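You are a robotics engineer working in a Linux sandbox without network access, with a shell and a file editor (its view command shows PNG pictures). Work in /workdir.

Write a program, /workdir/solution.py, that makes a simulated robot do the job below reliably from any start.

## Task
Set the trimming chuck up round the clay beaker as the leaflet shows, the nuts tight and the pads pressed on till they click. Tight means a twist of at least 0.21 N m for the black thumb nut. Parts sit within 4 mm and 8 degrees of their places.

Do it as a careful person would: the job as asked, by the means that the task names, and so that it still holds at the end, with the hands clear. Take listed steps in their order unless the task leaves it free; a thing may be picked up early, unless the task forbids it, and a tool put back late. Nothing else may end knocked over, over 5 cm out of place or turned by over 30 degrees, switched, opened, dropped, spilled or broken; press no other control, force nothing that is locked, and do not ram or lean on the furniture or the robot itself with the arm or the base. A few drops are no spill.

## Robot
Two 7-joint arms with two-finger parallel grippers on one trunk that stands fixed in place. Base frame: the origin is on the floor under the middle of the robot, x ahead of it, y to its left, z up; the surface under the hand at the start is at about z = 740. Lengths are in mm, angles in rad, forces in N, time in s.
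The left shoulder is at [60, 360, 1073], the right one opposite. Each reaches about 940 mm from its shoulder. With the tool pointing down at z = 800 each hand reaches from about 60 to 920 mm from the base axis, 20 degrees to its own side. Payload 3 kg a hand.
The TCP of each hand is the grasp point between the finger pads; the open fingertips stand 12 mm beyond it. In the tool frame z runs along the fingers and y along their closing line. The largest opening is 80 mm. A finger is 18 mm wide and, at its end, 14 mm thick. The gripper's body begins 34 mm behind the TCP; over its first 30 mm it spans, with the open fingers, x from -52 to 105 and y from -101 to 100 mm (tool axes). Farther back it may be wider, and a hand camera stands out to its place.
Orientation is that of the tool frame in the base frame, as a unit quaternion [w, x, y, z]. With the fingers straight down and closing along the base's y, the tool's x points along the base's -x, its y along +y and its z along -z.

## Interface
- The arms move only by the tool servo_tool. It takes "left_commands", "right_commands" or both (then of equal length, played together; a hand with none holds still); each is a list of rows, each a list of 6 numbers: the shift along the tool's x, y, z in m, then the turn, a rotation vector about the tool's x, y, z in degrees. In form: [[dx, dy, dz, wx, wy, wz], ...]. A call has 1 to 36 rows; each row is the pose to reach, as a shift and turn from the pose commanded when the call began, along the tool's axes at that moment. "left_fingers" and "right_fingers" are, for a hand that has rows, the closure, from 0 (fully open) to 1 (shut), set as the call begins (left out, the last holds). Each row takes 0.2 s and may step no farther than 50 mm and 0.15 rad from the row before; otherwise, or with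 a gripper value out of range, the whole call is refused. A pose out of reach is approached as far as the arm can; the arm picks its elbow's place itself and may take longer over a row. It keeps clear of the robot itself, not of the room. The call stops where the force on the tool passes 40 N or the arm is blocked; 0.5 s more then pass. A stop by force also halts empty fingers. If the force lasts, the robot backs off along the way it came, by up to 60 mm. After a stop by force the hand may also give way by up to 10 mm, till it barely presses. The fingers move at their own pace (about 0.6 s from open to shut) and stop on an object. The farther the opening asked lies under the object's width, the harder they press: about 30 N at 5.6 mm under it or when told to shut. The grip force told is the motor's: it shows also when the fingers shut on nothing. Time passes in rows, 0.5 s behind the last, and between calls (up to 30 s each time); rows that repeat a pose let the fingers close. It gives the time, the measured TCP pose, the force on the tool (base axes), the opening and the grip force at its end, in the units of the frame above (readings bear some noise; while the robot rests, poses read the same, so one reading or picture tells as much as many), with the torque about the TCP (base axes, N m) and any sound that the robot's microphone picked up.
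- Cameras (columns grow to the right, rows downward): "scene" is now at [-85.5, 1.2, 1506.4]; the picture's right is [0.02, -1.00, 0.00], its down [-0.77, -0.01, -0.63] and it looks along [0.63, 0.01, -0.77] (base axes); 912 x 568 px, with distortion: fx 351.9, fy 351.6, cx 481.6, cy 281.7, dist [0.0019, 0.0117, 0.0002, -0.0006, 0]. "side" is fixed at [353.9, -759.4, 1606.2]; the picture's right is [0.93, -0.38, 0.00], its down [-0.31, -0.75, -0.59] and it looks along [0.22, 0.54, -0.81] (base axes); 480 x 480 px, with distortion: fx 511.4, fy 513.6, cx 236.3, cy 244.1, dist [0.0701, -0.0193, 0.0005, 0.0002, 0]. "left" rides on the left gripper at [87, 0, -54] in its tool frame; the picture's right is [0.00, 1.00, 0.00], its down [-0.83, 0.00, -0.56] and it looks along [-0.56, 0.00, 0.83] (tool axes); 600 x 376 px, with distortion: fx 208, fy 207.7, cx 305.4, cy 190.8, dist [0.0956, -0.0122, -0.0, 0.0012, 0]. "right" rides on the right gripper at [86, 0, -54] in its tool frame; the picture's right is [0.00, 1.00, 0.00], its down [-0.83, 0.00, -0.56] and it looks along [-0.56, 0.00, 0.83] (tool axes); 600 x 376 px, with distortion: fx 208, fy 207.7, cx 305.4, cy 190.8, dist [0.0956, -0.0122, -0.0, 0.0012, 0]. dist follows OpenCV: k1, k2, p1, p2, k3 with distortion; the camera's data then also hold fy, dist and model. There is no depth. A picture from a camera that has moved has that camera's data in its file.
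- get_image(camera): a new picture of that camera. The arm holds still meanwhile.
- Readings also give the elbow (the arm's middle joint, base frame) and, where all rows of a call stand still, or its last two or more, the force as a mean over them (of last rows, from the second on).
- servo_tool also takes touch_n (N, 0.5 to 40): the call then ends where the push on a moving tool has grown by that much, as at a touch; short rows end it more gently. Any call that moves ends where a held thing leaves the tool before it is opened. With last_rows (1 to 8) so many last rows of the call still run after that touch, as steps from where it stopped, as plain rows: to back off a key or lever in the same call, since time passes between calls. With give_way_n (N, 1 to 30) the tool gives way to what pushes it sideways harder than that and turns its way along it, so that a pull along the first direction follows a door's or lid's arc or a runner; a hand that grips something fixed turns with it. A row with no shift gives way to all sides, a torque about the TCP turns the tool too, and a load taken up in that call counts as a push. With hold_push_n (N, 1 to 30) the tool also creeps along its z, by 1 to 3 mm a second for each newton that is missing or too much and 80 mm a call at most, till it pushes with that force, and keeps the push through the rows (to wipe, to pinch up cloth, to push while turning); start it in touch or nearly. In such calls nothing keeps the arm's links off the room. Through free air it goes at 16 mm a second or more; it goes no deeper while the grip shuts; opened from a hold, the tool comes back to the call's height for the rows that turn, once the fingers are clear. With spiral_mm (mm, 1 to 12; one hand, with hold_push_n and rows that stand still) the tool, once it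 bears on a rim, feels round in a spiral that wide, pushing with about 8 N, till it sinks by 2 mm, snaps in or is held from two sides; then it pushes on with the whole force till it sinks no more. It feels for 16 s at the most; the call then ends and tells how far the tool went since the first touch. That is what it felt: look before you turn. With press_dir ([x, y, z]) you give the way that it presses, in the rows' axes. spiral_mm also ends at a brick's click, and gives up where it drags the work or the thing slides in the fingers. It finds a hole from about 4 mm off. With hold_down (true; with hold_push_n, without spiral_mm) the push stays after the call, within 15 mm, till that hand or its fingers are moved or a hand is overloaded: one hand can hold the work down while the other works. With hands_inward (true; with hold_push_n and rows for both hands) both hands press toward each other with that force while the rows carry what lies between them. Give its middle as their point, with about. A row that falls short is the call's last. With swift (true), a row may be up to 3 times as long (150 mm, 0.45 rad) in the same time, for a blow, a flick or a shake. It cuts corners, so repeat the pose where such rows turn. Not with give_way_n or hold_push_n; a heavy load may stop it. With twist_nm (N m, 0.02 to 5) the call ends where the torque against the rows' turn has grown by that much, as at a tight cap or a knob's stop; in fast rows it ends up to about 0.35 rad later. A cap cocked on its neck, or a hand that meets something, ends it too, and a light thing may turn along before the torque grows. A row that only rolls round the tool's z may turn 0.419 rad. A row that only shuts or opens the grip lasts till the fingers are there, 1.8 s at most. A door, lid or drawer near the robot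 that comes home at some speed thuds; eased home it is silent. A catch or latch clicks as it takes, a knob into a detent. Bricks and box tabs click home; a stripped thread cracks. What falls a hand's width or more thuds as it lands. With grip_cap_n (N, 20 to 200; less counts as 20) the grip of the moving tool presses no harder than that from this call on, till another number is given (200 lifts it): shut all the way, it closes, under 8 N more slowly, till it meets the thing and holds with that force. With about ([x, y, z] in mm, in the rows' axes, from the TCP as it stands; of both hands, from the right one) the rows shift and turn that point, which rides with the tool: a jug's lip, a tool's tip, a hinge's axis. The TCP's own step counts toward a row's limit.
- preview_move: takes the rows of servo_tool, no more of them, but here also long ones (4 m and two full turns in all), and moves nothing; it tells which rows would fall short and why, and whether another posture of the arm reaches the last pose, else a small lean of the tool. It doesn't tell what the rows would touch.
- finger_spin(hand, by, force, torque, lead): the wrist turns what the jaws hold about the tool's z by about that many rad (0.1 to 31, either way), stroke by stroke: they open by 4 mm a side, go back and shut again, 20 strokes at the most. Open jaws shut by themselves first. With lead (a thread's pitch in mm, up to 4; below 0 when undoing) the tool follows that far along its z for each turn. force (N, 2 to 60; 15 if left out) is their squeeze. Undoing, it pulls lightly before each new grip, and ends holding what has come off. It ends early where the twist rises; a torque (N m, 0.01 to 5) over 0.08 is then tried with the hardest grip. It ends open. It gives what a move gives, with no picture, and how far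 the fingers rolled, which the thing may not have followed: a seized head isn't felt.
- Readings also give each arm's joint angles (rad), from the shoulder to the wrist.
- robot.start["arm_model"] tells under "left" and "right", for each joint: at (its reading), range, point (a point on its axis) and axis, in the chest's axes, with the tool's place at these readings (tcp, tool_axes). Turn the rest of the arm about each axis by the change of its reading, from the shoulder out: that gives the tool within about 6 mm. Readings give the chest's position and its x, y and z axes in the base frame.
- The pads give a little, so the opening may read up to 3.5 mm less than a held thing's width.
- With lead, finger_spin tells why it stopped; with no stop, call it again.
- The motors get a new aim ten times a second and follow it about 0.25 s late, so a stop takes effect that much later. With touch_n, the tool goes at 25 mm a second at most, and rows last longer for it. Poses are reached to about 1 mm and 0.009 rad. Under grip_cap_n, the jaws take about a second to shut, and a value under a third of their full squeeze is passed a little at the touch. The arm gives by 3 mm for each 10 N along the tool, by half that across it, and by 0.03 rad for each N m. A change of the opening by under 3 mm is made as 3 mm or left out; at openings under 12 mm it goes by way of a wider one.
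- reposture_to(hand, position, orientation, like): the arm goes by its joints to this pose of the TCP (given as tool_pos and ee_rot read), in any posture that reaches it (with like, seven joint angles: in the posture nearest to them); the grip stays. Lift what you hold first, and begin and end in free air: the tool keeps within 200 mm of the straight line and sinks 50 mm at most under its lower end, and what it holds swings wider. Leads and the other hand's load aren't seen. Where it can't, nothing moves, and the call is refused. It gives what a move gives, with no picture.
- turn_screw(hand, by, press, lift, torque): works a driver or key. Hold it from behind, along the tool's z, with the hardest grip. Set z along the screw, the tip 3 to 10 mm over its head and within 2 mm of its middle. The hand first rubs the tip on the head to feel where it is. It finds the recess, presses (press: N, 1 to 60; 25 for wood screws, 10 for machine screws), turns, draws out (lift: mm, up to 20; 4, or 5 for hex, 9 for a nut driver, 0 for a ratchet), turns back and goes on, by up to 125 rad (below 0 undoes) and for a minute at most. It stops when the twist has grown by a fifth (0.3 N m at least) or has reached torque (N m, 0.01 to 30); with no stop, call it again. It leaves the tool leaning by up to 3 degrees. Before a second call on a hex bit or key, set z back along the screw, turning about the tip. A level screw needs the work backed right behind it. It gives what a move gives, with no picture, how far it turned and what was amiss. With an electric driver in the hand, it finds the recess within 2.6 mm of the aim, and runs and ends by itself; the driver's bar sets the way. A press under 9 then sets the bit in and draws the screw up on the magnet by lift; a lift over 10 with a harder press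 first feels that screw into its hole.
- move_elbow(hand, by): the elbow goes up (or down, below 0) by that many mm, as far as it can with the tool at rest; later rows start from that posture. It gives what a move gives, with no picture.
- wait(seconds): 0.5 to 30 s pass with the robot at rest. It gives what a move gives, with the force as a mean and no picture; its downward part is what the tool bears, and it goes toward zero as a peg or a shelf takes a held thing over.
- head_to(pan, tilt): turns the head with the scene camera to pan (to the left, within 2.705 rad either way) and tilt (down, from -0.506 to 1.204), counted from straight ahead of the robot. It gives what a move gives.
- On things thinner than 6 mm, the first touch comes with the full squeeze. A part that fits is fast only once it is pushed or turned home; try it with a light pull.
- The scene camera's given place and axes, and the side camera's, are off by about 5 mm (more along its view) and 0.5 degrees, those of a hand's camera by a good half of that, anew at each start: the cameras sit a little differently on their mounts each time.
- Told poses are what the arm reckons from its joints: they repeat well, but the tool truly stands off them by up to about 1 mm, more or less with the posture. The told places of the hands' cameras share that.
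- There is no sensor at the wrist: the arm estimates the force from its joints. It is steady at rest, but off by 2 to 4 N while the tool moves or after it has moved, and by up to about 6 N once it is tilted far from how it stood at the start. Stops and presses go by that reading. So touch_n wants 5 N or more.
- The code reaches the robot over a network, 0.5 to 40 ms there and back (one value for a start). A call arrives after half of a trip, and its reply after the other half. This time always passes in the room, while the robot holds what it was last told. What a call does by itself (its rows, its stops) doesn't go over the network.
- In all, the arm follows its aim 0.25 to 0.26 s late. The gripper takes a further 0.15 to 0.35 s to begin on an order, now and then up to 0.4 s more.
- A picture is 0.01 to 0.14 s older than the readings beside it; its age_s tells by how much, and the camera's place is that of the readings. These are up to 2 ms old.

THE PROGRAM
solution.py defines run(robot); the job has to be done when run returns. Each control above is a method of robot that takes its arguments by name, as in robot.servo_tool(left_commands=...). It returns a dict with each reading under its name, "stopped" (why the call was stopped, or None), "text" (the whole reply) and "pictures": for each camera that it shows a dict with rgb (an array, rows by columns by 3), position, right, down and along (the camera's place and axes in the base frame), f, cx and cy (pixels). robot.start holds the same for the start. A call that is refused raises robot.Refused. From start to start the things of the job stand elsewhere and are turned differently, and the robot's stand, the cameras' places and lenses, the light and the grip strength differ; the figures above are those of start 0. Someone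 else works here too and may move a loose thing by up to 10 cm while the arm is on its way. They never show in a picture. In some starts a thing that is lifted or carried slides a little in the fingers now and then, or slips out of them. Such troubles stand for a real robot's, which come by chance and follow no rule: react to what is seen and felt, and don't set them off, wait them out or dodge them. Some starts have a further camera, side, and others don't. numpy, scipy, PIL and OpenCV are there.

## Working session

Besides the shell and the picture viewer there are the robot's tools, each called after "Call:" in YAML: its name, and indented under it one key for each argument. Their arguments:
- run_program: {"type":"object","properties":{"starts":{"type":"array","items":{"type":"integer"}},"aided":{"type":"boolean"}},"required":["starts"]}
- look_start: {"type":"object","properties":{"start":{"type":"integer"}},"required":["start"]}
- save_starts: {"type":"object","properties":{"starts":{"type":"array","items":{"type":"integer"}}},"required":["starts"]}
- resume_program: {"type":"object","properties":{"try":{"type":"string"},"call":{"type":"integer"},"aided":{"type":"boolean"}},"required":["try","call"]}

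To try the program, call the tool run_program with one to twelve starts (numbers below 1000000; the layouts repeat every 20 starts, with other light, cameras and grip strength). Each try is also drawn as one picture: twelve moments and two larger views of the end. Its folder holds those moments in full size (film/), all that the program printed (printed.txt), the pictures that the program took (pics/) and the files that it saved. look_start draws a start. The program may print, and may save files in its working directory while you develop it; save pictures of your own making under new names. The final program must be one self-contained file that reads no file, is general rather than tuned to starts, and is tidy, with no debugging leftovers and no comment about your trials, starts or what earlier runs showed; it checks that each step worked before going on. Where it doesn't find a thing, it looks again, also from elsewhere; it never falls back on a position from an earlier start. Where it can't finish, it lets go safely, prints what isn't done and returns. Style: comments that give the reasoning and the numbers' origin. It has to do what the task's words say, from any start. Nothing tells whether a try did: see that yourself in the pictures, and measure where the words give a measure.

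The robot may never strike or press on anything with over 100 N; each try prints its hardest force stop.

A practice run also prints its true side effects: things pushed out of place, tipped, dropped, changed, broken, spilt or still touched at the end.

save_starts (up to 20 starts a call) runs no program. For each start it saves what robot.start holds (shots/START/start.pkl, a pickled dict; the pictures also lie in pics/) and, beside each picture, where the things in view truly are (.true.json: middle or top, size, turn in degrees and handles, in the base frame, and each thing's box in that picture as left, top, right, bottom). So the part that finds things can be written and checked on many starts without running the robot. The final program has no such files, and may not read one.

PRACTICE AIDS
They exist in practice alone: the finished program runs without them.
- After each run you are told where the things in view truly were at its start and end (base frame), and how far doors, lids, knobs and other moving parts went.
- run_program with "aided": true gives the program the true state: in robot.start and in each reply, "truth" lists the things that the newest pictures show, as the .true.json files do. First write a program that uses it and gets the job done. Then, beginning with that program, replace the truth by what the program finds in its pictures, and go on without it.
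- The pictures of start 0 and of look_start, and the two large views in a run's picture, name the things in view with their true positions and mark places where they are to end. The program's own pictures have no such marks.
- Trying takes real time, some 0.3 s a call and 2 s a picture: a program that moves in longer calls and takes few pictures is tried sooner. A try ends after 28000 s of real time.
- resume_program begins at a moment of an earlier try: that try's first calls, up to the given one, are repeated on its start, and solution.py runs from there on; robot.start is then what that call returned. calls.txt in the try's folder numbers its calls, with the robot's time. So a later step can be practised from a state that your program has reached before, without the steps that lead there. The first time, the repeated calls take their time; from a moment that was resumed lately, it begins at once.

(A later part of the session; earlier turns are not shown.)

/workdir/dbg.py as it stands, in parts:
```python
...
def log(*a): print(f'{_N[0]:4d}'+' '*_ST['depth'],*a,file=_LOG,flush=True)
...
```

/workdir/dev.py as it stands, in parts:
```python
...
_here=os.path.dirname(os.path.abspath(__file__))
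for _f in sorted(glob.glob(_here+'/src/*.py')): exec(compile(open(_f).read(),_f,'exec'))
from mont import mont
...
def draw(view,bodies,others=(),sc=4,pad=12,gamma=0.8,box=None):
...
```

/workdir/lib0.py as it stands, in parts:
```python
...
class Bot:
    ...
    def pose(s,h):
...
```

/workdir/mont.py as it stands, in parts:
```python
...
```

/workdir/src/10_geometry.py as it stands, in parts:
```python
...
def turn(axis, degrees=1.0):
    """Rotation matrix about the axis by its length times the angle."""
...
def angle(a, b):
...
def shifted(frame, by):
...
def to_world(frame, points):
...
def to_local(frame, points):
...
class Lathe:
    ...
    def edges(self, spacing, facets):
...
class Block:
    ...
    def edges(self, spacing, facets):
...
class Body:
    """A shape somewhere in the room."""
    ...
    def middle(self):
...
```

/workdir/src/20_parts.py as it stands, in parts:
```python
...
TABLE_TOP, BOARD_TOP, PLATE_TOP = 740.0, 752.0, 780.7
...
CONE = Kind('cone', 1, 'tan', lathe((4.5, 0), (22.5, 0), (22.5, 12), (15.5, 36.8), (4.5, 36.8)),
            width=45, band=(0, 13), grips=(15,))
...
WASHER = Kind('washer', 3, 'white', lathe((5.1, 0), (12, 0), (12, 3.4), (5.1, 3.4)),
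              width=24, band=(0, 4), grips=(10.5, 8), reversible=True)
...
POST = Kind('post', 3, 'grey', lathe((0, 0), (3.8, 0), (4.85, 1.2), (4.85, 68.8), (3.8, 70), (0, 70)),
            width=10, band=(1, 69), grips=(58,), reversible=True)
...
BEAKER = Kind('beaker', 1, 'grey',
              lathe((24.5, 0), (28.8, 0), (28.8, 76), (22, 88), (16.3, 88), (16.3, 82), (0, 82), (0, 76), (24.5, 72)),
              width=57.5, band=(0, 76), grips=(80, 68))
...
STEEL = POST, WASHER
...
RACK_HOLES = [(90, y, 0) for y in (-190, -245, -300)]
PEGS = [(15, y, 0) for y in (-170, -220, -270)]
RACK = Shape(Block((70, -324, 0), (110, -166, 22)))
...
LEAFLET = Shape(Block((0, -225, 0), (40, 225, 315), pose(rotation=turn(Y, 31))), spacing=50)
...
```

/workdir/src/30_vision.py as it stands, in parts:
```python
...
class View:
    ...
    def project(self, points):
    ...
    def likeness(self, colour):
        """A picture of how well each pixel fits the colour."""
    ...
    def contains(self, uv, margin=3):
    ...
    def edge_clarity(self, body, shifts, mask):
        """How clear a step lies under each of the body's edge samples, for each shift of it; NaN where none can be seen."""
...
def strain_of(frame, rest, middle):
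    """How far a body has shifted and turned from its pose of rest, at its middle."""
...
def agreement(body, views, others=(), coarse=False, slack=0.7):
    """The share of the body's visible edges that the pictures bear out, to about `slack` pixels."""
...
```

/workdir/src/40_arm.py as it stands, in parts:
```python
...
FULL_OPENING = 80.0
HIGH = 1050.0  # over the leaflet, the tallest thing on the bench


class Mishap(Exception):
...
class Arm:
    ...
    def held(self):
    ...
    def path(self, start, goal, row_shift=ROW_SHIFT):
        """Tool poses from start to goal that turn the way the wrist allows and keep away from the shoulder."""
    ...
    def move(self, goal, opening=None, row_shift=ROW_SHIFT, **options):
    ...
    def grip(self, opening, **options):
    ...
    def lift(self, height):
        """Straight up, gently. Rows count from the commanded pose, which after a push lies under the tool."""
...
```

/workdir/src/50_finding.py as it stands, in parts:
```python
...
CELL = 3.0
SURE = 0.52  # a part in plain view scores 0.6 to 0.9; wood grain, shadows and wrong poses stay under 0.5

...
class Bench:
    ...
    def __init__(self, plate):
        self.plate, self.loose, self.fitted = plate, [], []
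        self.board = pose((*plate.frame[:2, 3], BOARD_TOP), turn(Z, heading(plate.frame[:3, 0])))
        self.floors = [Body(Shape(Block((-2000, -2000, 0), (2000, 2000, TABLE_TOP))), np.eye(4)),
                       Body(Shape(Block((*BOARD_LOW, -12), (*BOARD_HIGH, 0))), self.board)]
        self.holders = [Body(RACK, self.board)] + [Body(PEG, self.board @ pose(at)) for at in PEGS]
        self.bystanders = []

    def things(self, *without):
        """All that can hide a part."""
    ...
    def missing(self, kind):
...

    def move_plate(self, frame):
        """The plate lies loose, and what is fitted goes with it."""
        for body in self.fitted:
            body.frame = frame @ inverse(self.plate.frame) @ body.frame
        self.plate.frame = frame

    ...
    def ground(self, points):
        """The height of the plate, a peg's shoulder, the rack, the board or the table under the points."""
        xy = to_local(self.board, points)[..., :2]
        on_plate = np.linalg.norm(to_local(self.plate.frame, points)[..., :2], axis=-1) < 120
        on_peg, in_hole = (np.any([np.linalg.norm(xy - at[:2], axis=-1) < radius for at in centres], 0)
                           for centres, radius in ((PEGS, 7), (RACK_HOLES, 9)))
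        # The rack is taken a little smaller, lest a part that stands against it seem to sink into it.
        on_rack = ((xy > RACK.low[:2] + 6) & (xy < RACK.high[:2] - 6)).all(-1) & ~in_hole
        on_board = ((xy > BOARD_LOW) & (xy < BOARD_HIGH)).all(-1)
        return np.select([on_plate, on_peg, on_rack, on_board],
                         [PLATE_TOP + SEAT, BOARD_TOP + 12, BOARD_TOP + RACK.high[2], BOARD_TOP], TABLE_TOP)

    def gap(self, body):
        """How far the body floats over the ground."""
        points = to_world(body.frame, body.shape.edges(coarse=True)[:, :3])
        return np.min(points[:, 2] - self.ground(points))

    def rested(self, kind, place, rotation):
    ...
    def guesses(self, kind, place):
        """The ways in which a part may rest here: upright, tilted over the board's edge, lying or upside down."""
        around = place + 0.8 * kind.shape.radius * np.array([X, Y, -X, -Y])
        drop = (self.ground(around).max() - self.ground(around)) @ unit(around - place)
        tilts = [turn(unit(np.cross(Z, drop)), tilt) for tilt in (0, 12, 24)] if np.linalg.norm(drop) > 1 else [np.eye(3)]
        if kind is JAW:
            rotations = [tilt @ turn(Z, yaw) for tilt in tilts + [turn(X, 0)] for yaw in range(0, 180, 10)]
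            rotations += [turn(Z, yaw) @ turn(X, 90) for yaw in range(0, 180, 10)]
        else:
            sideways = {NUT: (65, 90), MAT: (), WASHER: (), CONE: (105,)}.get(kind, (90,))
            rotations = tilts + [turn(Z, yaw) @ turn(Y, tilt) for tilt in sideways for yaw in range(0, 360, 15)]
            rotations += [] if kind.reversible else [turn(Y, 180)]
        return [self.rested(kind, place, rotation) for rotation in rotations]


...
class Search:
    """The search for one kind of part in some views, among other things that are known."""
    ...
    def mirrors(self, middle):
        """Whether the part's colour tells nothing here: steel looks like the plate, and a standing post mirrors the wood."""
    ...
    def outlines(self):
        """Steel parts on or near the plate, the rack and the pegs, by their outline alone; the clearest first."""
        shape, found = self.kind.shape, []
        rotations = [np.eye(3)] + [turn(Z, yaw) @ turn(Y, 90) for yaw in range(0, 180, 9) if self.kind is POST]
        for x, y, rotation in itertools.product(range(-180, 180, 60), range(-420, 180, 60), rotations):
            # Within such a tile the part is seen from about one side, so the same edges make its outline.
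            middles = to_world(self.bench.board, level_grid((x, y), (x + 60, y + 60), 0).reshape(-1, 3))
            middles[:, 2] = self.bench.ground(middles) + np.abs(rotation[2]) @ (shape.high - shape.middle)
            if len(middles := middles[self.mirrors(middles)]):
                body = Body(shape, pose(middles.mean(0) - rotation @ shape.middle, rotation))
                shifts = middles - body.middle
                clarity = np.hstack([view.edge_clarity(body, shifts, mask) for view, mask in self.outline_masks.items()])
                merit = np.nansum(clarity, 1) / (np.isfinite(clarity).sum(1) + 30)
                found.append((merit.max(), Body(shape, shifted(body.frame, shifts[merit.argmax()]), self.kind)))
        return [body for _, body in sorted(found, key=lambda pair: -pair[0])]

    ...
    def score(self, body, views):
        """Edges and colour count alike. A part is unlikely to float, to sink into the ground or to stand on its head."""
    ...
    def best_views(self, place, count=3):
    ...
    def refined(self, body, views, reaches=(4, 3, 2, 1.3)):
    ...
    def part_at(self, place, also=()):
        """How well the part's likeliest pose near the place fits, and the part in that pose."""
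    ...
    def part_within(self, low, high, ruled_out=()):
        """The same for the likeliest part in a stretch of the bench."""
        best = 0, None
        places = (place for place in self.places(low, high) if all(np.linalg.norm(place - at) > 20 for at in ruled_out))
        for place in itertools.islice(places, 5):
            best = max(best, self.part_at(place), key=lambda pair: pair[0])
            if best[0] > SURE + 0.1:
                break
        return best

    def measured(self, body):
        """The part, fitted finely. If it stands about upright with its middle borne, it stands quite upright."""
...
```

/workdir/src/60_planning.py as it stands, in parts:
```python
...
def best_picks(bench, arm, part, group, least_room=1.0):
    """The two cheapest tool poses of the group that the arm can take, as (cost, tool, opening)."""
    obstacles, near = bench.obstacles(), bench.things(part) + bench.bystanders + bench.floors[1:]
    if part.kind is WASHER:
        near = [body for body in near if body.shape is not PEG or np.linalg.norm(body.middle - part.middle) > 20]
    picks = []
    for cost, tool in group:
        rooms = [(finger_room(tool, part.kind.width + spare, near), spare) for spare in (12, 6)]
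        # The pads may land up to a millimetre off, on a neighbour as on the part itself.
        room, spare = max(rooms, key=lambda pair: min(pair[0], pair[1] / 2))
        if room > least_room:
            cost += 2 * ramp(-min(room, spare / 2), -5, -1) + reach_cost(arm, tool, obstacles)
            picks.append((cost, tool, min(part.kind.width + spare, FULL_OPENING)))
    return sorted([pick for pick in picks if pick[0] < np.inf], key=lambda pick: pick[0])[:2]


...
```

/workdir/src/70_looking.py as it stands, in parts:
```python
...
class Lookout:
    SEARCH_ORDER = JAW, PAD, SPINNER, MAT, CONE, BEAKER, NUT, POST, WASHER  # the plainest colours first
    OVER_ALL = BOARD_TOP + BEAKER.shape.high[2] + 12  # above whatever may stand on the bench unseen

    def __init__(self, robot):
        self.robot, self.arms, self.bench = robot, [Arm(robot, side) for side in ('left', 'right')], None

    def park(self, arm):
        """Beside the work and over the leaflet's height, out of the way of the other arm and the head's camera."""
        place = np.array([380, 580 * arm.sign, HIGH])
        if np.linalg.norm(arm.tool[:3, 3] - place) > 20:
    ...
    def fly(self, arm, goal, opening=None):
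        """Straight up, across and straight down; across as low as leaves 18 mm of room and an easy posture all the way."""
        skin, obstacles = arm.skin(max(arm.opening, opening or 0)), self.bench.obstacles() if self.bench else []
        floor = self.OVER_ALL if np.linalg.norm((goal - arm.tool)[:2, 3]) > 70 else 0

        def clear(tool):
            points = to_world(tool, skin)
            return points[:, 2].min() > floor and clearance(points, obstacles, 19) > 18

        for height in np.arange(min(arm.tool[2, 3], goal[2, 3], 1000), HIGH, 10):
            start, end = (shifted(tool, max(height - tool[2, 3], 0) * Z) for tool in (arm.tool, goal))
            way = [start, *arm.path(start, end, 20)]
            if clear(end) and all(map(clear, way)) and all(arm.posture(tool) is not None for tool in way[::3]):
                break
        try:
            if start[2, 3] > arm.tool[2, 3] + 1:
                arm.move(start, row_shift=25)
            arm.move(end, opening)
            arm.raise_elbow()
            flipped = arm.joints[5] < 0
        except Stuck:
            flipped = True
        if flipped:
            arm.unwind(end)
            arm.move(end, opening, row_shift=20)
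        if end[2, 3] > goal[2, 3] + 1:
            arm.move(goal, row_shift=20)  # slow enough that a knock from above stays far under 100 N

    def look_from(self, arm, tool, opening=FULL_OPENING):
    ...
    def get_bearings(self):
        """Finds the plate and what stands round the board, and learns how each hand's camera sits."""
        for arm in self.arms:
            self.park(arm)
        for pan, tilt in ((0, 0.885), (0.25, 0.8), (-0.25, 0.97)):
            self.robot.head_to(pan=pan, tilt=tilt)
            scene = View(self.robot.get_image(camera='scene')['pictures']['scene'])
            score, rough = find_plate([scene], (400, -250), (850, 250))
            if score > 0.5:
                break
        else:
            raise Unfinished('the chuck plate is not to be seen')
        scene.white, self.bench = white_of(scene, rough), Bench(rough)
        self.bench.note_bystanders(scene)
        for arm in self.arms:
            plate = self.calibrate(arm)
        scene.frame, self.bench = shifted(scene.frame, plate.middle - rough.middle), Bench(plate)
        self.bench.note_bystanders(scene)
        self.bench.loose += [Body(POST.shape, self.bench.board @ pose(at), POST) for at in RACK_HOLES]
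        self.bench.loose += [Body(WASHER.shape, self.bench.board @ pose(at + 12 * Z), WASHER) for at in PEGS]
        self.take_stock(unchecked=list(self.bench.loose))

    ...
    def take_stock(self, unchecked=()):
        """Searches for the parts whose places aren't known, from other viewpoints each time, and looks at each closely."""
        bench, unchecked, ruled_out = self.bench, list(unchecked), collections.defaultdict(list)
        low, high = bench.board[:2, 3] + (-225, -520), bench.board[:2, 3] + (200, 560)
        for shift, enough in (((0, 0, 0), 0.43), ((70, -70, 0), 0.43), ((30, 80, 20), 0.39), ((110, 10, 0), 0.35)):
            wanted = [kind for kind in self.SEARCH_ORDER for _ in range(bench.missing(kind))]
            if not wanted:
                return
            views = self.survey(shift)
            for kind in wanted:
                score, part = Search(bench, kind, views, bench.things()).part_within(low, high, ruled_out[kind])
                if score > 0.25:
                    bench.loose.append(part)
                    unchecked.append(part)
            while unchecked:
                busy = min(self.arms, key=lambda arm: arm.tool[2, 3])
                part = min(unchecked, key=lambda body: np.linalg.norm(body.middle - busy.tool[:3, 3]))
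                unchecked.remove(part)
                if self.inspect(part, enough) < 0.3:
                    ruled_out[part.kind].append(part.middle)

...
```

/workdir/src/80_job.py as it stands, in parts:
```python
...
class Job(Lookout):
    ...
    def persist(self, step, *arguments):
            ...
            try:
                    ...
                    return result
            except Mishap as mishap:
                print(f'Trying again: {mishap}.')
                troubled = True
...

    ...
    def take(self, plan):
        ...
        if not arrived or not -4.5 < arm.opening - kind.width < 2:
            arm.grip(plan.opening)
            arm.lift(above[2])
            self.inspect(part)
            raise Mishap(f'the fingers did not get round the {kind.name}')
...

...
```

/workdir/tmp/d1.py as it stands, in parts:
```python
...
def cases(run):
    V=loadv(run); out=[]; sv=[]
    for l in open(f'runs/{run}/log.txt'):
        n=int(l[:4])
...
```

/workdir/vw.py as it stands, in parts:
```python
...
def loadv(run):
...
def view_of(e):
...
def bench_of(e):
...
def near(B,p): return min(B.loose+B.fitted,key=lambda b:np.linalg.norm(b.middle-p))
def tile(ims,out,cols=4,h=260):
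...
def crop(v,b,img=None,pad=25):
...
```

View /workdir/tmp/a.png

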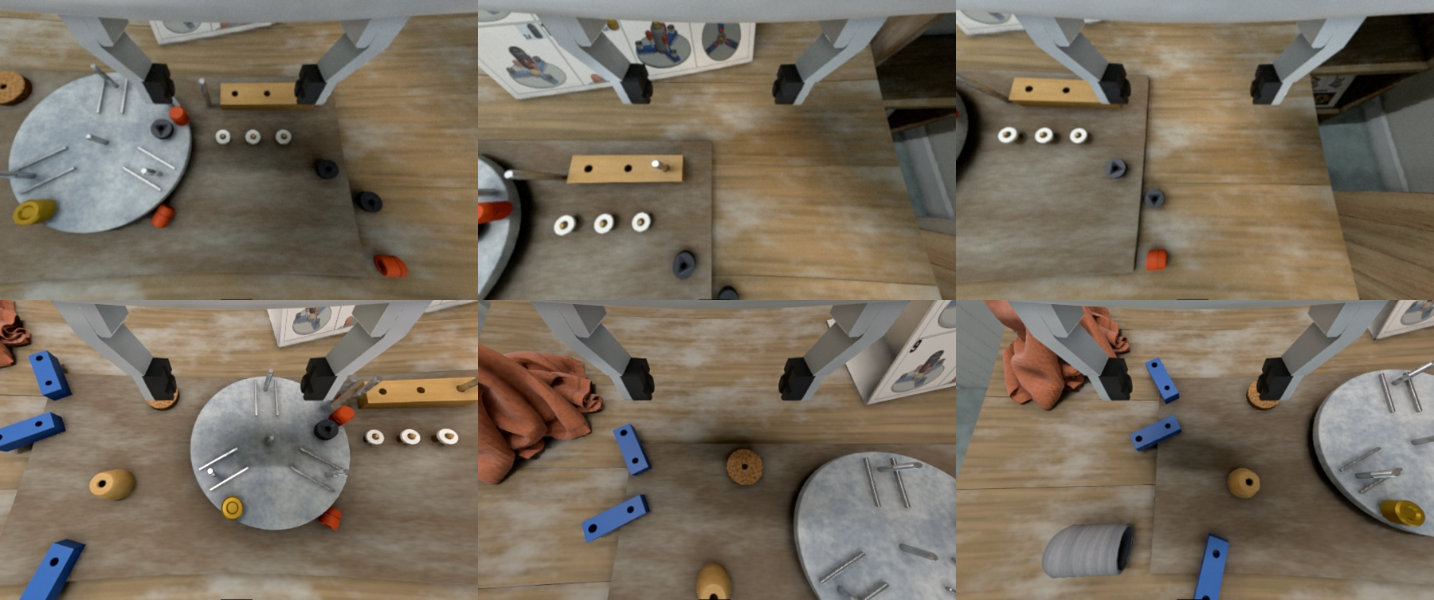

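```bash
cd /workdir && export OMP_NUM_THREADS=1 OPENBLAS_NUM_THREADS=1 && cat > tmp/sub.py <<'EOF'
def sub(f,a,b):
    f='/workdir/src/'+f; s=open(f).read(); assert s.count(a)==1,(f,a,s.count(a)); open(f,'w').write(s.replace(a,b))
EOF
python - <<'EOF'
import sys; sys.path.insert(0,'tmp')
from sub import sub
f='50_finding.py'
sub(f,'''    def move_plate(self, frame):''','''    def stowed(self, kind):
        """The parts of this kind as they would sit in those of their holders that are vacant."""
        seats = {POST: RACK_HOLES, WASHER: PEGS + 12 * Z}[kind]
        parts = [Body(kind.shape, self.board @ pose(seat), kind) for seat in seats]
        return [part for part in parts if all(np.linalg.norm(part.middle - body.middle) > 8 for body in self.loose)]

    def move_plate(self, frame):''')
sub(f,'''        best = 0, None
        places = (place for place in self.places(low, high) if all(np.linalg.norm(place - at) > 20 for at in ruled_out))
        for place in itertools.islice(places, 5):
            best = max(best, self.part_at(place), key=lambda pair: pair[0])
            if best[0] > SURE + 0.1:
                break
        return best
''','''        def untried(place):
            return all(np.linalg.norm(place - at) > 20 for at in ruled_out)

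        def trials():
            for body in self.bench.stowed(self.kind) + self.outlines()[:40] if self.kind in STEEL else ():
                if untried(body.middle):
                    views = self.best_views(body.middle)
                    yield self.score(body := self.refined(body, views), views), body
            yield from map(self.part_at, itertools.islice(filter(untried, self.places(low, high)), 5))

        best = 0, None
        for trial in trials():
            best = max(best, trial, key=lambda pair: pair[0])
            if best[0] > SURE:
                break
        return best
''')
sub(f,'SURE = 0.52 ','SURE = 0.62 ')
sub(f,"WASHER: (), CONE","WASHER: (20, 60), CONE")
sub(f,"        self.bystanders = []\n","        self.bystanders, self.failed_picks = [], []\n")
f='70_looking.py'
sub(f,'''        self.bench.loose += [Body(POST.shape, self.bench.board @ pose(at), POST) for at in RACK_HOLES]
        self.bench.loose += [Body(WASHER.shape, self.bench.board @ pose(at + 12 * Z), WASHER) for at in PEGS]
''','''        self.bench.loose += self.bench.stowed(POST) + self.bench.stowed(WASHER)
''')
sub(f,"OVER_ALL = BOARD_TOP + BEAKER.shape.high[2] + 12  # above whatever may stand on the bench unseen","OVER_ALL = PLATE_TOP + POST.shape.high[2] + 8  # above whatever may stand on the bench unseen")
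sub(f,'''        floor = self.OVER_ALL if np.linalg.norm((goal - arm.tool)[:2, 3]) > 70 else 0
''','''        floor, row_shift = (self.OVER_ALL, arm.ROW_SHIFT) if np.linalg.norm((goal - arm.tool)[:2, 3]) > 70 else (0, GENTLE)
''')
sub(f,'''            arm.move(end, opening)
''','''            arm.move(end, opening, row_shift)
''')
sub(f,'''            arm.move(end, opening, row_shift=20)
''','''            arm.move(end, opening, GENTLE)
''')
sub(f,'''            arm.move(goal, row_shift=20)  # slow enough that a knock from above stays far under 100 N
''','''            arm.move(goal, row_shift=GENTLE)
''')
sub('40_arm.py',"HIGH = 1050.0  # over the leaflet, the tallest thing on the bench\n","HIGH = 1050.0  # over the leaflet, the tallest thing on the bench\nGENTLE = 12.0  # mm a row among the parts: a knock at that pace stays far under 100 N\n")
sub(f,'''        low, high = bench.board[:2, 3] + (-225, -520), bench.board[:2, 3] + (200, 560)
        for shift, enough in (((0, 0, 0), 0.43), ((70, -70, 0), 0.43), ((30, 80, 20), 0.39), ((110, 10, 0), 0.35)):
''','''        rounds = ((0, 0, 0), 0, 0.43), ((70, -70, 0), 0, 0.43), ((30, 80, 20), 110, 0.39), ((110, -30, 0), 140, 0.35)
        for shift, wider, enough in rounds:
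            low, high = bench.board[:2, 3] + (-225, -520 - wider), bench.board[:2, 3] + (200 + wider, 560 + wider)
''')
sub('60_planning.py','''            picks.append((cost, tool,''','''            cost += 2 * sum(np.linalg.norm(strain_of(tool, failed, np.zeros(3))) < 25 for failed in bench.failed_picks)
            picks.append((cost, tool,''')
f='80_job.py'
sub(f,'''            arm.grip(plan.opening)
            arm.lift(above[2])
''','''            self.bench.failed_picks.append(pick)
            arm.grip(plan.opening)
            arm.lift(above[2])
''')
sub(f,'''            except Mishap as mishap:
''','''            except (Mishap, self.robot.Refused) as mishap:
''')
sub(f,'''        for arm in self.arms:
            if arm.load:
                part = arm.held()
''','''        for arm in self.arms:
            if arm.tool[2, 3] < self.OVER_ALL:
                arm.lift(20)
            if arm.load:
                part = arm.held()
''')
EOF
cat > tmp/d6.py <<'EOF'
import sys; sys.path.insert(0,'/workdir/tmp')
from d1 import *
for s in (23,28,29,38):
    V,C,s1,s2=cases(f'023_start{s}')
    B=bench_of(V[s1[0]]); S1=[view_of(V[n]) for n in s1]
    low, high = B.board[:2, 3] + (-225, -520), B.board[:2, 3] + (200, 560)
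    tr={}
    for n in s1+s2:
        for t in V[n]['truth']: tr[t['name'],tuple(np.round(np.array(t.get('centre',(0,0,0)))/8))]=t
    for k in Lookout.SEARCH_ORDER:
        for _ in range(B.missing(k)):
            sc,p=Search(B,k,S1,B.things()).part_within(low,high)
            if p is None: print(s,k.name,'none'); continue
            t=min(tr.values(),key=lambda t:np.linalg.norm(p.middle-t.get('centre',(0,0,0))))
            x=''
            for kk,c,tilt,yaw,ns,_ in C:
                if kk is k and np.linalg.norm(c-p.middle)<15:
                    S=Search(B,k,[view_of(V[n]) for n in ns],B.things()); s3,q=S.part_at(p.middle,also=[p]); q=S.measured(q); x=f'close {s3:.2f} {(q.middle-c).round(1)} t{angle(q.axis,Z):.0f}'
            print(s,k.name,f'{sc:.2f}',to_local(B.board,p.middle).round(0),f't{angle(p.axis,Z):.0f}','|',t['name'],(p.middle-t['centre']).round(1),t.get('tilt'),x)
            if sc>0.25: B.loose.append(p)
EOF
time python tmp/d6.py
```

```text
23 pad 0.79 [  36. -291.   12.] t3 | steel chuck post [ 25.4 -85.4   7.4] 90 
23 pad 0.79 [ -75. -189.   14.] t1 | nylon washer [-81.2  -3.3   8.5] 164 
23 spinner 0.63 [-75.  49.  40.] t1 | brass trimming spinner [ 0.1  0.3 -0.3] 0 
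23 thumb nut 0.63 [-66.  19.  37.] t5 | black thumb nut [-0.1  0.4 -0.9] 0 
23 post 0.71 [ 60. -80.  64.] t0 | steel chuck post [-1.6  0.  -0.7] 0 close 0.66 [-0.2  0.2 -0. ] t0
23 post 0.61 [ 52. -62.  65.] t0 | steel chuck post [-1.5 -0.6 -0.5] 0 close 0.24 [-2.9  2.4  0. ] t0
23 post 0.34 [124. 500.  -7.] t89 | chuck jaw [121.5  96.8  -4.2] 0 
23 washer 0.58 [-32.  -1.  31.] t4 | nylon washer [-0.1 -0.2 -0.6] 0 close 0.60 [ 0.2 -0.6 -0.3] t0
23 washer 0.54 [  31. -169.    8.] t23 | nylon washer [-3.9 -2.3  6.2] 0 close 0.68 [-0.8 -0.3 -0.3] t0
23 washer 0.46 [  -2. -193.    6.] t21 | nylon washer [-8.  -7.1  1.1] 164 close 0.38 [-5.5 -7.4  0.4] t18
28 pad 0.72 [-106.  -87.   12.] t90 | rubber pad [-0.1  0.   1.3] 90 
28 pad 0.75 [  37. -106.   44.] t1 | black thumb nut [ 20.2 -22.2   5.6] 0 
28 spinner 0.65 [-92.  53.  42.] t1 | brass trimming spinner [-0.8 -1.2  1.9] 0 
28 thumb nut 0.73 [ 16. -84.  39.] t0 | black thumb nut [-0.9  0.3  1.3] 0 
28 post 0.63 [  90. -301.   35.] t1 | steel chuck post [1.2 0.5 0.1] 0 close 0.49 [0.7 0.7 0. ] t0
28 post 0.61 [ 59. -90.  65.] t1 | steel chuck post [-0.3 -0.4  0.5] 0 close 0.55 [-0.5 -1.3  0. ] t0
28 post 0.58 [  78. -144.   36.] t0 | steel chuck post [0.3 0.2 0.6] 0 close 0.50 [0.7 0.1 0. ] t0
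29 pad 0.81 [-105. -118.   13.] t0 | rubber pad [0.3 0.2 0.5] 0 
29 pad 0.37 [181. 491.   1.] t4 | wooden centring cone [153.3  98.   -5.8] 0 
29 spinner 0.56 [-44. -13.  40.] t1 | brass trimming spinner [ 0.4 -0.9 -0.1] 0 
29 thumb nut 0.59 [-195. -121.    2.] t90 | black thumb nut [ 0.7 -0.7  0.3] 90 
29 post 0.68 [  25. -100.   65.] t0 | steel chuck post [-0.3 -0.6  0.1] 0 close 0.17 [ -7.8 -37.3 -30. ] t0
29 post 0.48 [  72. -156.    2.] t92 | steel chuck post [ 1.6 -1.1 -3.2] 90 close 0.25 [ -5.2 -16.4  21.9] t79
29 post 0.43 [ 103. -290.   27.] t90 | steel chuck post [ 26.  -81.8 -30.1] 0 
29 washer 0.62 [ 69. -55.  32.] t1 | nylon washer [ 0.2 -0.5 -0.4] 0 close 0.55 [-0.1 -0.1 -0.3] t0
29 washer 0.77 [   3. -193.    2.] t1 | nylon washer [-0.1 -0.4  0.3] 0 close 0.67 [-0.   0.5 -0.3] t0
29 washer 0.73 [ -22. -161.    2.] t1 | nylon washer [-0.4 -0.2  0.1] 0 close 0.68 [-0.5  0.8 -0.3] t0
38 pad 0.75 [-79. -22.  43.] t0 | rubber pad [ 0.2  0.  -0. ] 0 
38 pad 0.77 [ -57. -218.   12.] t90 | nylon washer [-80.5   6.5   0.8] 62 
38 spinner 0.61 [-153.   35.   14.] t93 | brass trimming spinner [-0.6  0.  -1.1] 90 
38 thumb nut 0.76 [-52. -28.  38.] t1 | black thumb nut [-0.4 -0.2  0.4] 0 
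38 post 0.66 [  1. -81.  65.] t0 | steel chuck post [-0.3 -0.  -0.1] 0 close 0.63 [ 0.5 -0.2 -0. ] t0
38 post 0.64 [  70. -113.   36.] t0 | steel chuck post [-1.2 -0.8  0.6] 0 close 0.65 [-0.4 -1.1 -0. ] t0
38 post 0.54 [  62. -231.    4.] t92 | steel chuck post [-1.2  0.4 -0.7] 90 close 0.52 [-1.6 -0.3 -0.5] t90
real	1m57.106s
user	1m56.824s
sys	0m0.252s
```

```bash
cd /workdir && export OMP_NUM_THREADS=1 OPENBLAS_NUM_THREADS=1 && cat > tmp/d7.py <<'EOF'
import sys; sys.path.insert(0,'/workdir/tmp')
from d1 import *
V,C,s1,s2=cases(f'023_start23')
B=bench_of(V[s1[0]]); S1=[view_of(V[n]) for n in s1]
low, high = B.board[:2, 3] + (-225, -520), B.board[:2, 3] + (200, 560)
for k in (WASHER,POST):
    S=Search(B,k,S1,B.things())
    for p in itertools.islice(S.places(low,high),9):
        sc,b=S.part_at(p); print(k.name,to_local(B.board,p).round(0),f'{sc:.2f}',to_local(B.board,b.middle).round(0),round(angle(b.axis,Z)))
ims=[]
for v in S1:
    b=Body(BEAKER.shape,B.board@pose((15,-195,-30)))
    if v.contains(v.project(b.middle)): ims+=[crop(v,b),crop(v,b,v.likeness('grey')*(1-S.masks[v])+0.3*S.masks[v]),crop(v,b,v.likeness('white'))]
tile(ims,'tmp/a.png',cols=6,h=220)
EOF
time python tmp/d7.py
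```

```text
washer [  36. -166.    2.] 0.54 [  31. -169.    8.] 23
washer [   2. -190.    2.] 0.46 [  -2. -193.    6.] 21
washer [124. 494.  -4.] 0.31 [126. 497.  -6.] 18
washer [ 143. -373.   -4.] 0.27 [ 144. -375.   -1.] 16
washer [198. 136.  -4.] 0.22 [204. 138.  -1.] 60
washer [ -13. -379.   -4.] 0.29 [ -11. -384.   -6.] 18
washer [-207.  -42.   -4.] 0.25 [-198.  -29.   -6.] 19
washer [-158.  410.   -4.] 0.29 [-155.  412.   -1.] 58
washer [116. 509.  -4.] 0.32 [126. 497.  -6.] 19
post [118. 497.  -1.] 0.34 [124. 500.  -7.] 89
post [ 75. -88.  35.] 0.11 [148. -51.   5.] 87
post [-158.  410.   -1.] 0.27 [-153.  407.   23.] 3
post [  26. -421.   -1.] 0.28 [  27. -420.   -7.] 86
post [  11. -181.    5.] 0.27 [   9. -186.   12.] 82
post [-77. 395.  -1.] 0.24 [-79. 404.   3.] 90
post [166. 344.  -1.] 0.25 [173. 314.  -7.] 91
post [ 79. 395.  -1.] 0.23 [ 70. 393.   5.] 84
post [-38. 497.  -1.] 0.26 [-35. 515.  -7.] 89
real	0m4.223s
user	0m4.156s
sys	0m0.064s
```

View /workdir/tmp/a.png

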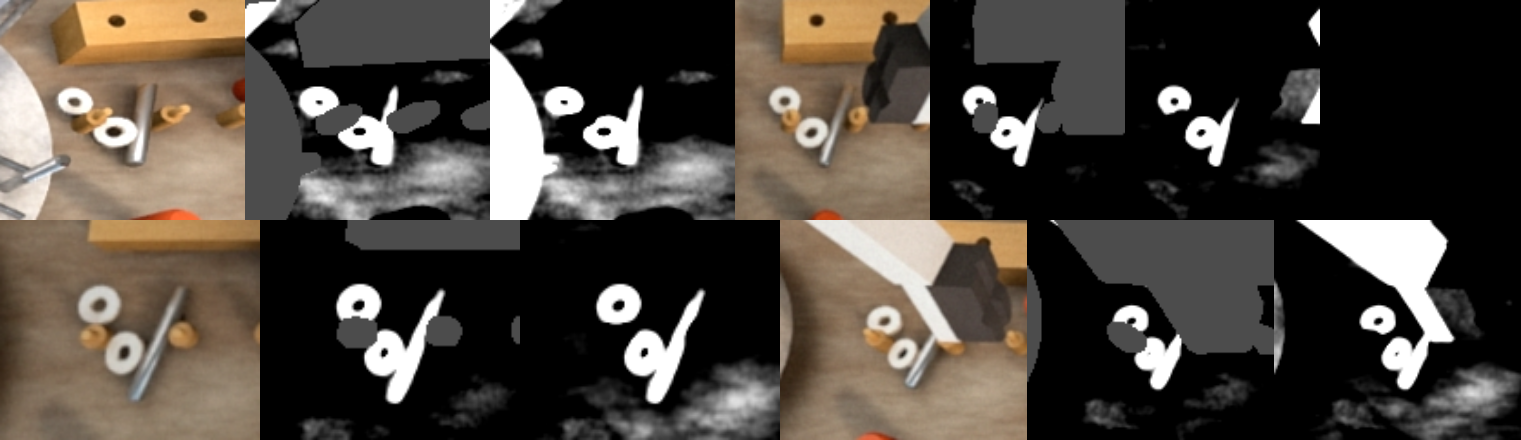

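```bash
cd /workdir && export OMP_NUM_THREADS=1 OPENBLAS_NUM_THREADS=1 && python - <<'EOF'
import sys; sys.path.insert(0,'tmp')
from sub import sub
f='50_finding.py'
sub(f,'''(RACK_HOLES, 9)))
        # The rack is taken a little smaller, lest a part that stands against it seem to sink into it.
        on_rack = ((xy > RACK.low[:2] + 6) & (xy < RACK.high[:2] - 6)).all(-1) & ~in_hole
''','''(RACK_HOLES, 6)))
        on_rack = ((xy > RACK.low[:2]) & (xy < RACK.high[:2])).all(-1) & ~in_hole
''')
sub(f,'''        """How far the body floats over the ground."""
        points = to_world(body.frame, body.shape.edges(coarse=True)[:, :3])
        return np.min(points[:, 2] - self.ground(points))
''','''        """How far the body floats over the ground. What stands on the board bears it only if it is under its middle."""
        points = to_world(body.frame, body.shape.edges(coarse=True)[:, :3])
        return np.min(points[:, 2] - np.minimum(self.ground(points), max(self.ground(body.middle), BOARD_TOP)))
''')
sub(f,'''            if len(middles := middles[self.mirrors(middles)]):
                body = Body(shape, pose(middles.mean(0) - rotation @ shape.middle, rotation))
                shifts = middles - body.middle
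                clarity = np.hstack([view.edge_clarity(body, shifts, mask) for view, mask in self.outline_masks.items()])
                merit = np.nansum(clarity, 1) / (np.isfinite(clarity).sum(1) + 30)
                found.append((merit.max(), Body(shape, shifted(body.frame, shifts[merit.argmax()]), self.kind)))
''','''            body = Body(shape, pose(middles.mean(0) - rotation @ shape.middle, rotation))
            shifts = middles - body.middle
            clarity = np.hstack([view.edge_clarity(body, shifts, mask) for view, mask in self.outline_masks.items()])
            merit = np.nansum(clarity, 1) / (np.isfinite(clarity).sum(1) + 30)
            found.append((merit.max(), Body(shape, shifted(body.frame, shifts[merit.argmax()]), self.kind)))
''')
sub(f,'self.outlines()[:40]','self.outlines()[:80]')
EOF
sed -i 's/for k in Lookout.SEARCH_ORDER:/for k in (PAD,SPINNER,NUT,WASHER,POST):/' tmp/d6.py; time python tmp/d6.py | grep -v "pad\|spinner\|thumb nut 0"
```

```text
23 washer 0.72 [  33. -167.    1.] t3 | nylon washer [-2.3 -0.2 -0.6] 0 close 0.68 [-0.8 -0.3 -0.3] t0
23 washer 0.58 [-32.  -1.  31.] t4 | nylon washer [-0.1 -0.2 -0.6] 0 close 0.60 [ 0.2 -0.6 -0.3] t0
23 washer 0.58 [   4. -186.    4.] t13 | nylon washer [-2.2 -0.4 -1.4] 164 close 0.54 [-0.7 -0.2 -1. ] t16
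23 post 0.71 [ 60. -80.  64.] t0 | steel chuck post [-1.6  0.  -0.7] 0 close 0.66 [-0.2  0.2 -0. ] t0
23 post 0.61 [ 52. -62.  65.] t0 | steel chuck post [-1.5 -0.6 -0.5] 0 close 0.24 [-2.9  2.4  0. ] t0
23 post 0.49 [  10. -205.    4.] t88 | steel chuck post [-0.9  0.4 -0.6] 90 close 0.55 [ 0.7  0.3 -0.7] t86
28 post 0.63 [  90. -301.   35.] t1 | steel chuck post [1.2 0.5 0.1] 0 close 0.49 [0.7 0.7 0. ] t0
28 post 0.61 [ 59. -90.  65.] t1 | steel chuck post [-0.3 -0.4  0.5] 0 close 0.55 [-0.5 -1.3  0. ] t0
28 post 0.58 [  78. -144.   36.] t0 | steel chuck post [0.3 0.2 0.6] 0 close 0.50 [0.7 0.1 0. ] t0
29 washer 0.77 [   3. -193.    2.] t1 | nylon washer [-0.1 -0.4  0.3] 0 close 0.67 [-0.   0.5 -0.3] t0
29 washer 0.73 [ -22. -161.    2.] t1 | nylon washer [-0.4 -0.2  0.1] 0 close 0.68 [-0.5  0.8 -0.3] t0
29 washer 0.60 [ 69. -55.  32.] t1 | nylon washer [ 0.2 -0.6 -0.3] 0 close 0.55 [-0.1 -0.1 -0.3] t0
29 post 0.68 [  25. -100.   65.] t0 | steel chuck post [-0.3 -0.6  0.1] 0 close 0.21 [ 10.2 -44.5 -30.3] t14
29 post 0.48 [  72. -157.    4.] t92 | steel chuck post [ 1.4 -1.5 -0.6] 90 close 0.27 [-0.8 -4.2 -0.1] t88
38 post 0.66 [  1. -81.  65.] t0 | steel chuck post [-0.3 -0.  -0.1] 0 close 0.63 [ 0.5 -0.2 -0. ] t0
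38 post 0.64 [  70. -113.   36.] t0 | steel chuck post [-1.2 -0.8  0.6] 0 close 0.65 [-0.4 -1.1 -0. ] t0
38 post 0.62 [  66. -232.    5.] t89 | steel chuck post [ 2.8 -0.1 -0.1] 90 close 0.52 [-1.7 -0.3 -0.4] t90
real	5m27.720s
user	5m27.227s
sys	0m0.356s
```

```bash
cd /workdir && export OMP_NUM_THREADS=1 OPENBLAS_NUM_THREADS=1 && cat > tmp/d8.py <<'EOF'
import sys; sys.path.insert(0,'/workdir/tmp')
from d1 import *
ims=[]
for s,idx in ((23,(3,)),(29,(1,5))):
    V,C,s1,s2=cases(f'023_start{s}')
    for i in idx:
        k,c,tilt,yaw,ns,_=C[i]
        for n in ns:
            v=view_of(V[n]); im=v.rgb[...,::-1].copy(); cv2.circle(im,tuple(v.project(c).astype(int)),3,(0,255,0),-1); ims.append(im[::-1,::-1])
            print(s,c,[t['centre'] for t in V[n]['truth'] if 'post' in t['name'] and 'rack' not in t['name']])
tile(ims,'tmp/a.png',cols=2,h=330)
EOF
time python tmp/d8.py
```

```text
23 [718. -37. 817.] [[706.0, -21.0, 787.0], [693.0, 6.0, 787.0], [676.0, -181.0, 757.0]]
23 [718. -37. 817.] [[706.0, -21.0, 787.0], [693.0, 6.0, 787.0], [676.0, -181.0, 757.0]]
29 [540. -74. 817.] [[576.0, -136.0, 757.0], [591.0, -183.0, 809.0], [568.0, -108.0, 757.0]]
29 [540. -74. 817.] [[576.0, -136.0, 757.0], [591.0, -183.0, 809.0], [568.0, -108.0, 757.0]]
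29 [ 585. -130.  757.] [[576.0, -136.0, 757.0], [653.0, -196.0, 762.0], [568.0, -108.0, 757.0]]
29 [ 585. -130.  757.] [[576.0, -136.0, 757.0], [653.0, -196.0, 762.0], [568.0, -108.0, 757.0]]
real	0m0.504s
user	0m0.407s
sys	0m0.077s
```

View /workdir/tmp/a.png

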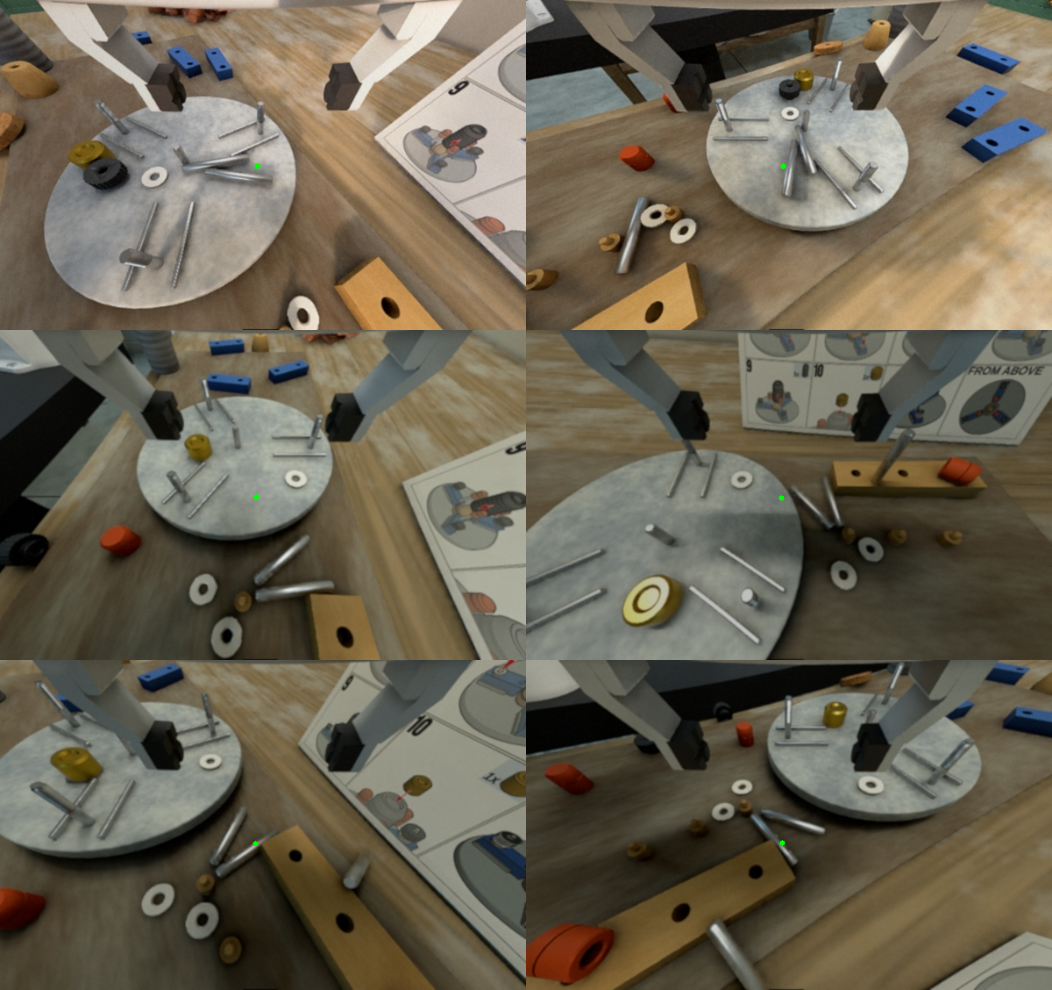

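```bash
cd /workdir && export OMP_NUM_THREADS=1 OPENBLAS_NUM_THREADS=1 && python - <<'EOF'
import sys; sys.path.insert(0,'tmp')
from sub import sub
sub('50_finding.py',"WASHER: (20, 60), CONE","WASHER: (20, 60), POST: (68, 90), CONE")
EOF
cat > tmp/d9.py <<'EOF'
import sys; sys.path.insert(0,'/workdir/tmp')
from d1 import *
V,C,s1,s2=cases('023_start23'); B=bench_of(V[s1[0]]); S=Search(B,POST,[view_of(V[n]) for n in C[3][4]],B.things())
for b in S.outlines()[:5]:
    vs=S.best_views(b.middle); r=S.refined(b,vs); print(round(S.score(r,vs),2),r.middle,angle(r.axis,Z).round())
for run in sorted(glob.glob('runs/018_*')):
    run=run[5:]; V=loadv(run)
    if not V: continue
    out=[]
    for l in open(f'runs/{run}/log.txt'):
        if '> inspect post' in l:
            n=int(l[:4]); ns=[x for x in V if x>n][:2]
            if len(ns)<2: continue
            B=bench_of(V[ns[0]])
            if not B.bystanders: B.bystanders=[Body(LEAFLET,pose((2000,0,0)))]
            p=near(B,np.array(l[l.index('[')+1:l.index(']')].split(),float)); vs=[view_of(V[x]) for x in ns]
            S=Search(B,POST,vs,B.things(p)); sc,b=S.part_at(p.middle,also=[p]); out.append(f'{sc:.2f}/{np.linalg.norm(b.middle-p.middle):.0f}')
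    print(run,*out)
EOF
time python tmp/d9.py; cat t_find.py
```

```text
0.37 [609.59  44.94 786.17] 91.0
0.32 [600.15  62.69 785.78] 89.0
0.29 [602.11  59.8  786.7 ] 91.0
0.1 [561.5   94.64 756.72] 92.0
0.29 [588.38  58.43 786.72] 90.0
018_start24 0.60/1 0.59/1 0.55/0
018_start29 0.51/1 0.51/1 0.61/0
018_start30 0.57/0 0.66/0 0.60/0
from dev import *
WORD={MAT:'mat',CONE:'cone',JAW:'jaw',WASHER:'washer',NUT:'nut',POST:'post',PAD:'pad',BEAKER:'beaker',SPINNER:'spinner'}
def scene_of(s):
    V=[]
    for h in('left','right'):
        d,vs=views(s,h); w=white_of([v for v in vs if v.tag=='plate'][0],Body(PLATE,MO[s,h][1]))
        for v in vs: v.white=w
        V+=vs
    B=Bench(Body(PLATE,MO[s,'left'][1])); v=View([e for e in d['log'] if e['cam']=='scene'][0]['pic'])
    _,p=find_plate([v],B.board[:2,3]-40,B.board[:2,3]+40); v.frame=shifted(v.frame,B.plate.frame[:3,3]-p.frame[:3,3]); v.white=white_of(v,B.plate); B.note_bystanders(v)
    return d,B,V
if __name__=='__main__':
  for s in map(int,sys.argv[1:]):
    d,B,V=scene_of(s); S=[v for v in V if v.tag in('survey','plate')]; t0=time.time(); o=''
    B.loose=[Body(POST.shape,B.board@pose(p),POST) for p in RACK_HOLES]+[Body(WASHER.shape,B.board@pose(p)@pose(12*Z),WASHER) for p in PEGS]
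    for k in(JAW,PAD,SPINNER,CONE,MAT,BEAKER,NUT):
        o+=' '+WORD[k][:3]+' '
        for i in range(k.count):
            se=Search(B,k,S,B.things()); c=[]
            for p in itertools.islice((p for p in se.places(B.board[:2,3]+(-240,-500),B.board[:2,3]+(190,560)) if min(b.distance(p[None])[0] for b in B.bystanders)>0),4):
                c.append(se.part_at(p))
                if c[-1][0]>0.6: break
            x,b=max(c,key=lambda x:x[0]); B.loose.append(b); o+=f'{100*x:.0f}'+'*'*(len(c)-1)+','
    for t in d['truth'][1:]:
        bs=[b for b in B.loose if t['name'].endswith(WORD[b.kind])]
        if not bs: o+=' MISS '+t['name']; continue
        b=min(bs,key=lambda b:np.linalg.norm(b.middle-t['centre'])); e=np.linalg.norm(b.middle-t['centre']); tl=angle(b.axis,Z)
        ye=abs((heading(b.frame[:3,0])-t['yaw']+180)%360-180) if b.kind is JAW else 0
        if e>2.5 or abs(tl-t['tilt'])>6 or ye>5: o+=f" !{WORD[b.kind]} e{e:.0f} tilt {tl:.0f}/{t['tilt']} y{ye:.0f}"
    print(s,f'{time.time()-t0:.0f}s',o,[(WORD[b.kind],round(angle(b.axis,Z))) for b in B.loose if b.kind in(NUT,PAD) and angle(b.axis,Z)>8],flush=True)
    pickle.dump([(WORD[b.kind],b.frame) for b in B.loose],open(f'data/found{s}.pkl','wb'))
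real	0m10.072s
user	0m9.891s
sys	0m0.168s
```

```bash
cd /workdir && export OMP_NUM_THREADS=1 OPENBLAS_NUM_THREADS=1 && cat > tmp/d9.py <<'EOF'
import sys; sys.path.insert(0,'/workdir/tmp')
from d1 import *
V,C,s1,s2=cases('023_start23'); B=bench_of(V[s1[0]]); S=Search(B,POST,[view_of(V[n]) for n in C[3][4]],B.things())
for i,b in enumerate(S.outlines()[:80]):
    vs=S.best_views(b.middle); r=S.refined(b,vs)
    if S.score(r,vs)>0.38: print(i,round(S.score(r,vs),2),r.middle,angle(r.axis,Z).round())
EOF
time python tmp/d9.py; mkdir -p keep/found && cp data/found*.pkl keep/found/; time python t_find.py 0 1 3 5 6 7 8 9 11 12 13 17
```

```text
12 0.4 [691.07   1.83 785.49] 92.0
15 0.45 [ 677.98 -179.84  756.84] 90.0
54 0.41 [486.07  -9.35 757.15] 91.0
0 7s  jaw 88,88,87, pad 79,73,75, spi 75, con 73*, mat 82, bea 66, nut 64,77,63, [('pad', 91)]
1 7s  jaw 86,88,85, pad 78,82,81, spi 75, con 76*, mat 83, bea 78, nut 74,66,67, [('nut', 21), ('nut', 60)]
3 7s  jaw 75,80,83, pad 79,74,64, spi 72, con 72*, mat 79, bea 71, nut 71,76,65, []
5 7s  jaw 83,82,88, pad 79,77,78, spi 76, con 72*, mat 85, bea 78, nut 77,75,65, [('nut', 22)]
6 9s  jaw 85,90,85, pad 81,82,80, spi 74, con 69*, mat 83, bea 76, nut 78,74*,52***, []
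7 9s  jaw 85,81,80, pad 78,67,78, spi 74, con 73*, mat 80, bea 73, nut 73,67*,58***, [('pad', 86)]
8 7s  jaw 88,90,82, pad 74,77,69, spi 76, con 76*, mat 83, bea 72, nut 67,69,73, [('pad', 88)]
9 10s  jaw 87,85,87, pad 77,79,80, spi 76, con 58***, mat 78, bea 53***, nut 72,72,50***, !jaw e4 tilt 0/0 y0 !cone e5 tilt 18/0 y0 !beaker e6 tilt 2/0 y0 [('nut', 29)]
11 7s  jaw 82,78,84, pad 73,78,82, spi 72, con 75*, mat 81, bea 71, nut 76,70,69, []
12 7s  jaw 82,86,71, pad 82,79,79, spi 73, con 66*, mat 78, bea 74, nut 66,72,67, [('pad', 99)]
13 8s  jaw 83,84,81, pad 76,77,73, spi 72, con 69*, mat 78, bea 63, nut 68,71,73, !beaker e4 tilt 84/89 y0 !spinner e1 tilt 178/0 y0 []
17 11s  jaw 88,76,83, pad 78,74,79, spi 76, con 58***, mat 79, bea 76, nut 76,54***,43***, [('nut', 97), ('nut', 65)]
real	0m9.453s
user	0m9.383s
sys	0m0.068s

real	1m57.511s
user	1m56.892s
sys	0m0.540s
```

```bash
cd /workdir && export OMP_NUM_THREADS=1 OPENBLAS_NUM_THREADS=1 && sed -i "s#glob.glob(_here+'/src/\*.py')#glob.glob(_here+'/'+os.environ.get('SRC','src')+'/*.py')#" dev.py && SRC=keep/src6 python t_find.py 6 9 13 17; cp keep/found/*.pkl data/; cat > tmp/d9.py <<'EOF'
import sys; sys.path.insert(0,'/workdir/tmp')
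from d1 import *
V,C,s1,s2=cases('023_start23'); B=bench_of(V[s1[0]]); vs=[view_of(V[n]) for n in C[3][4]]; S=Search(B,POST,vs,B.things()); ims=[]
for c in ([706.0, -21.0, 787.0], [693.0, 6.0, 787.0],[486,-9,757]):
    b=max([Body(POST.shape,pose(c-R@POST.shape.middle,R),POST) for R in [turn(Z,y)@turn(Y,90) for y in range(0,180,3)]],key=lambda b:agreement(b,vs,coarse=True,slack=1.5))
    r=S.refined(b,vs,(2,1.3)); print(round(S.score(r,vs),2),r.middle,angle(r.axis,Z).round())
    ims+=[draw(v,[r],sc=-400) for v in vs]
tile(ims,'tmp/a.png',cols=4,h=280)
EOF
python tmp/d9.py
```

```text
6 9s  jaw 85,90,85, pad 81,82,80, spi 74, con 69*, mat 83, bea 76, nut 78,74*,52***, []
9 10s  jaw 86,85,87, pad 77,79,80, spi 76, con 58***, mat 78, bea 53***, nut 72,72,50***, !jaw e4 tilt 0/0 y0 !cone e5 tilt 18/0 y0 !beaker e6 tilt 2/0 y0 [('nut', 29)]
13 8s  jaw 83,84,81, pad 76,77,73, spi 72, con 69*, mat 78, bea 63, nut 68,71,73, !beaker e4 tilt 84/89 y0 !spinner e1 tilt 178/0 y0 []
17 11s  jaw 88,76,83, pad 78,74,79, spi 76, con 58***, mat 79, bea 76, nut 76,54***,43***, [('nut', 97), ('nut', 65)]
0.31 [705.76 -20.99 786.25] 90.0
0.41 [692.85   6.27 787.05] 89.0
0.41 [485.94  -9.19 757.08] 89.0
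```

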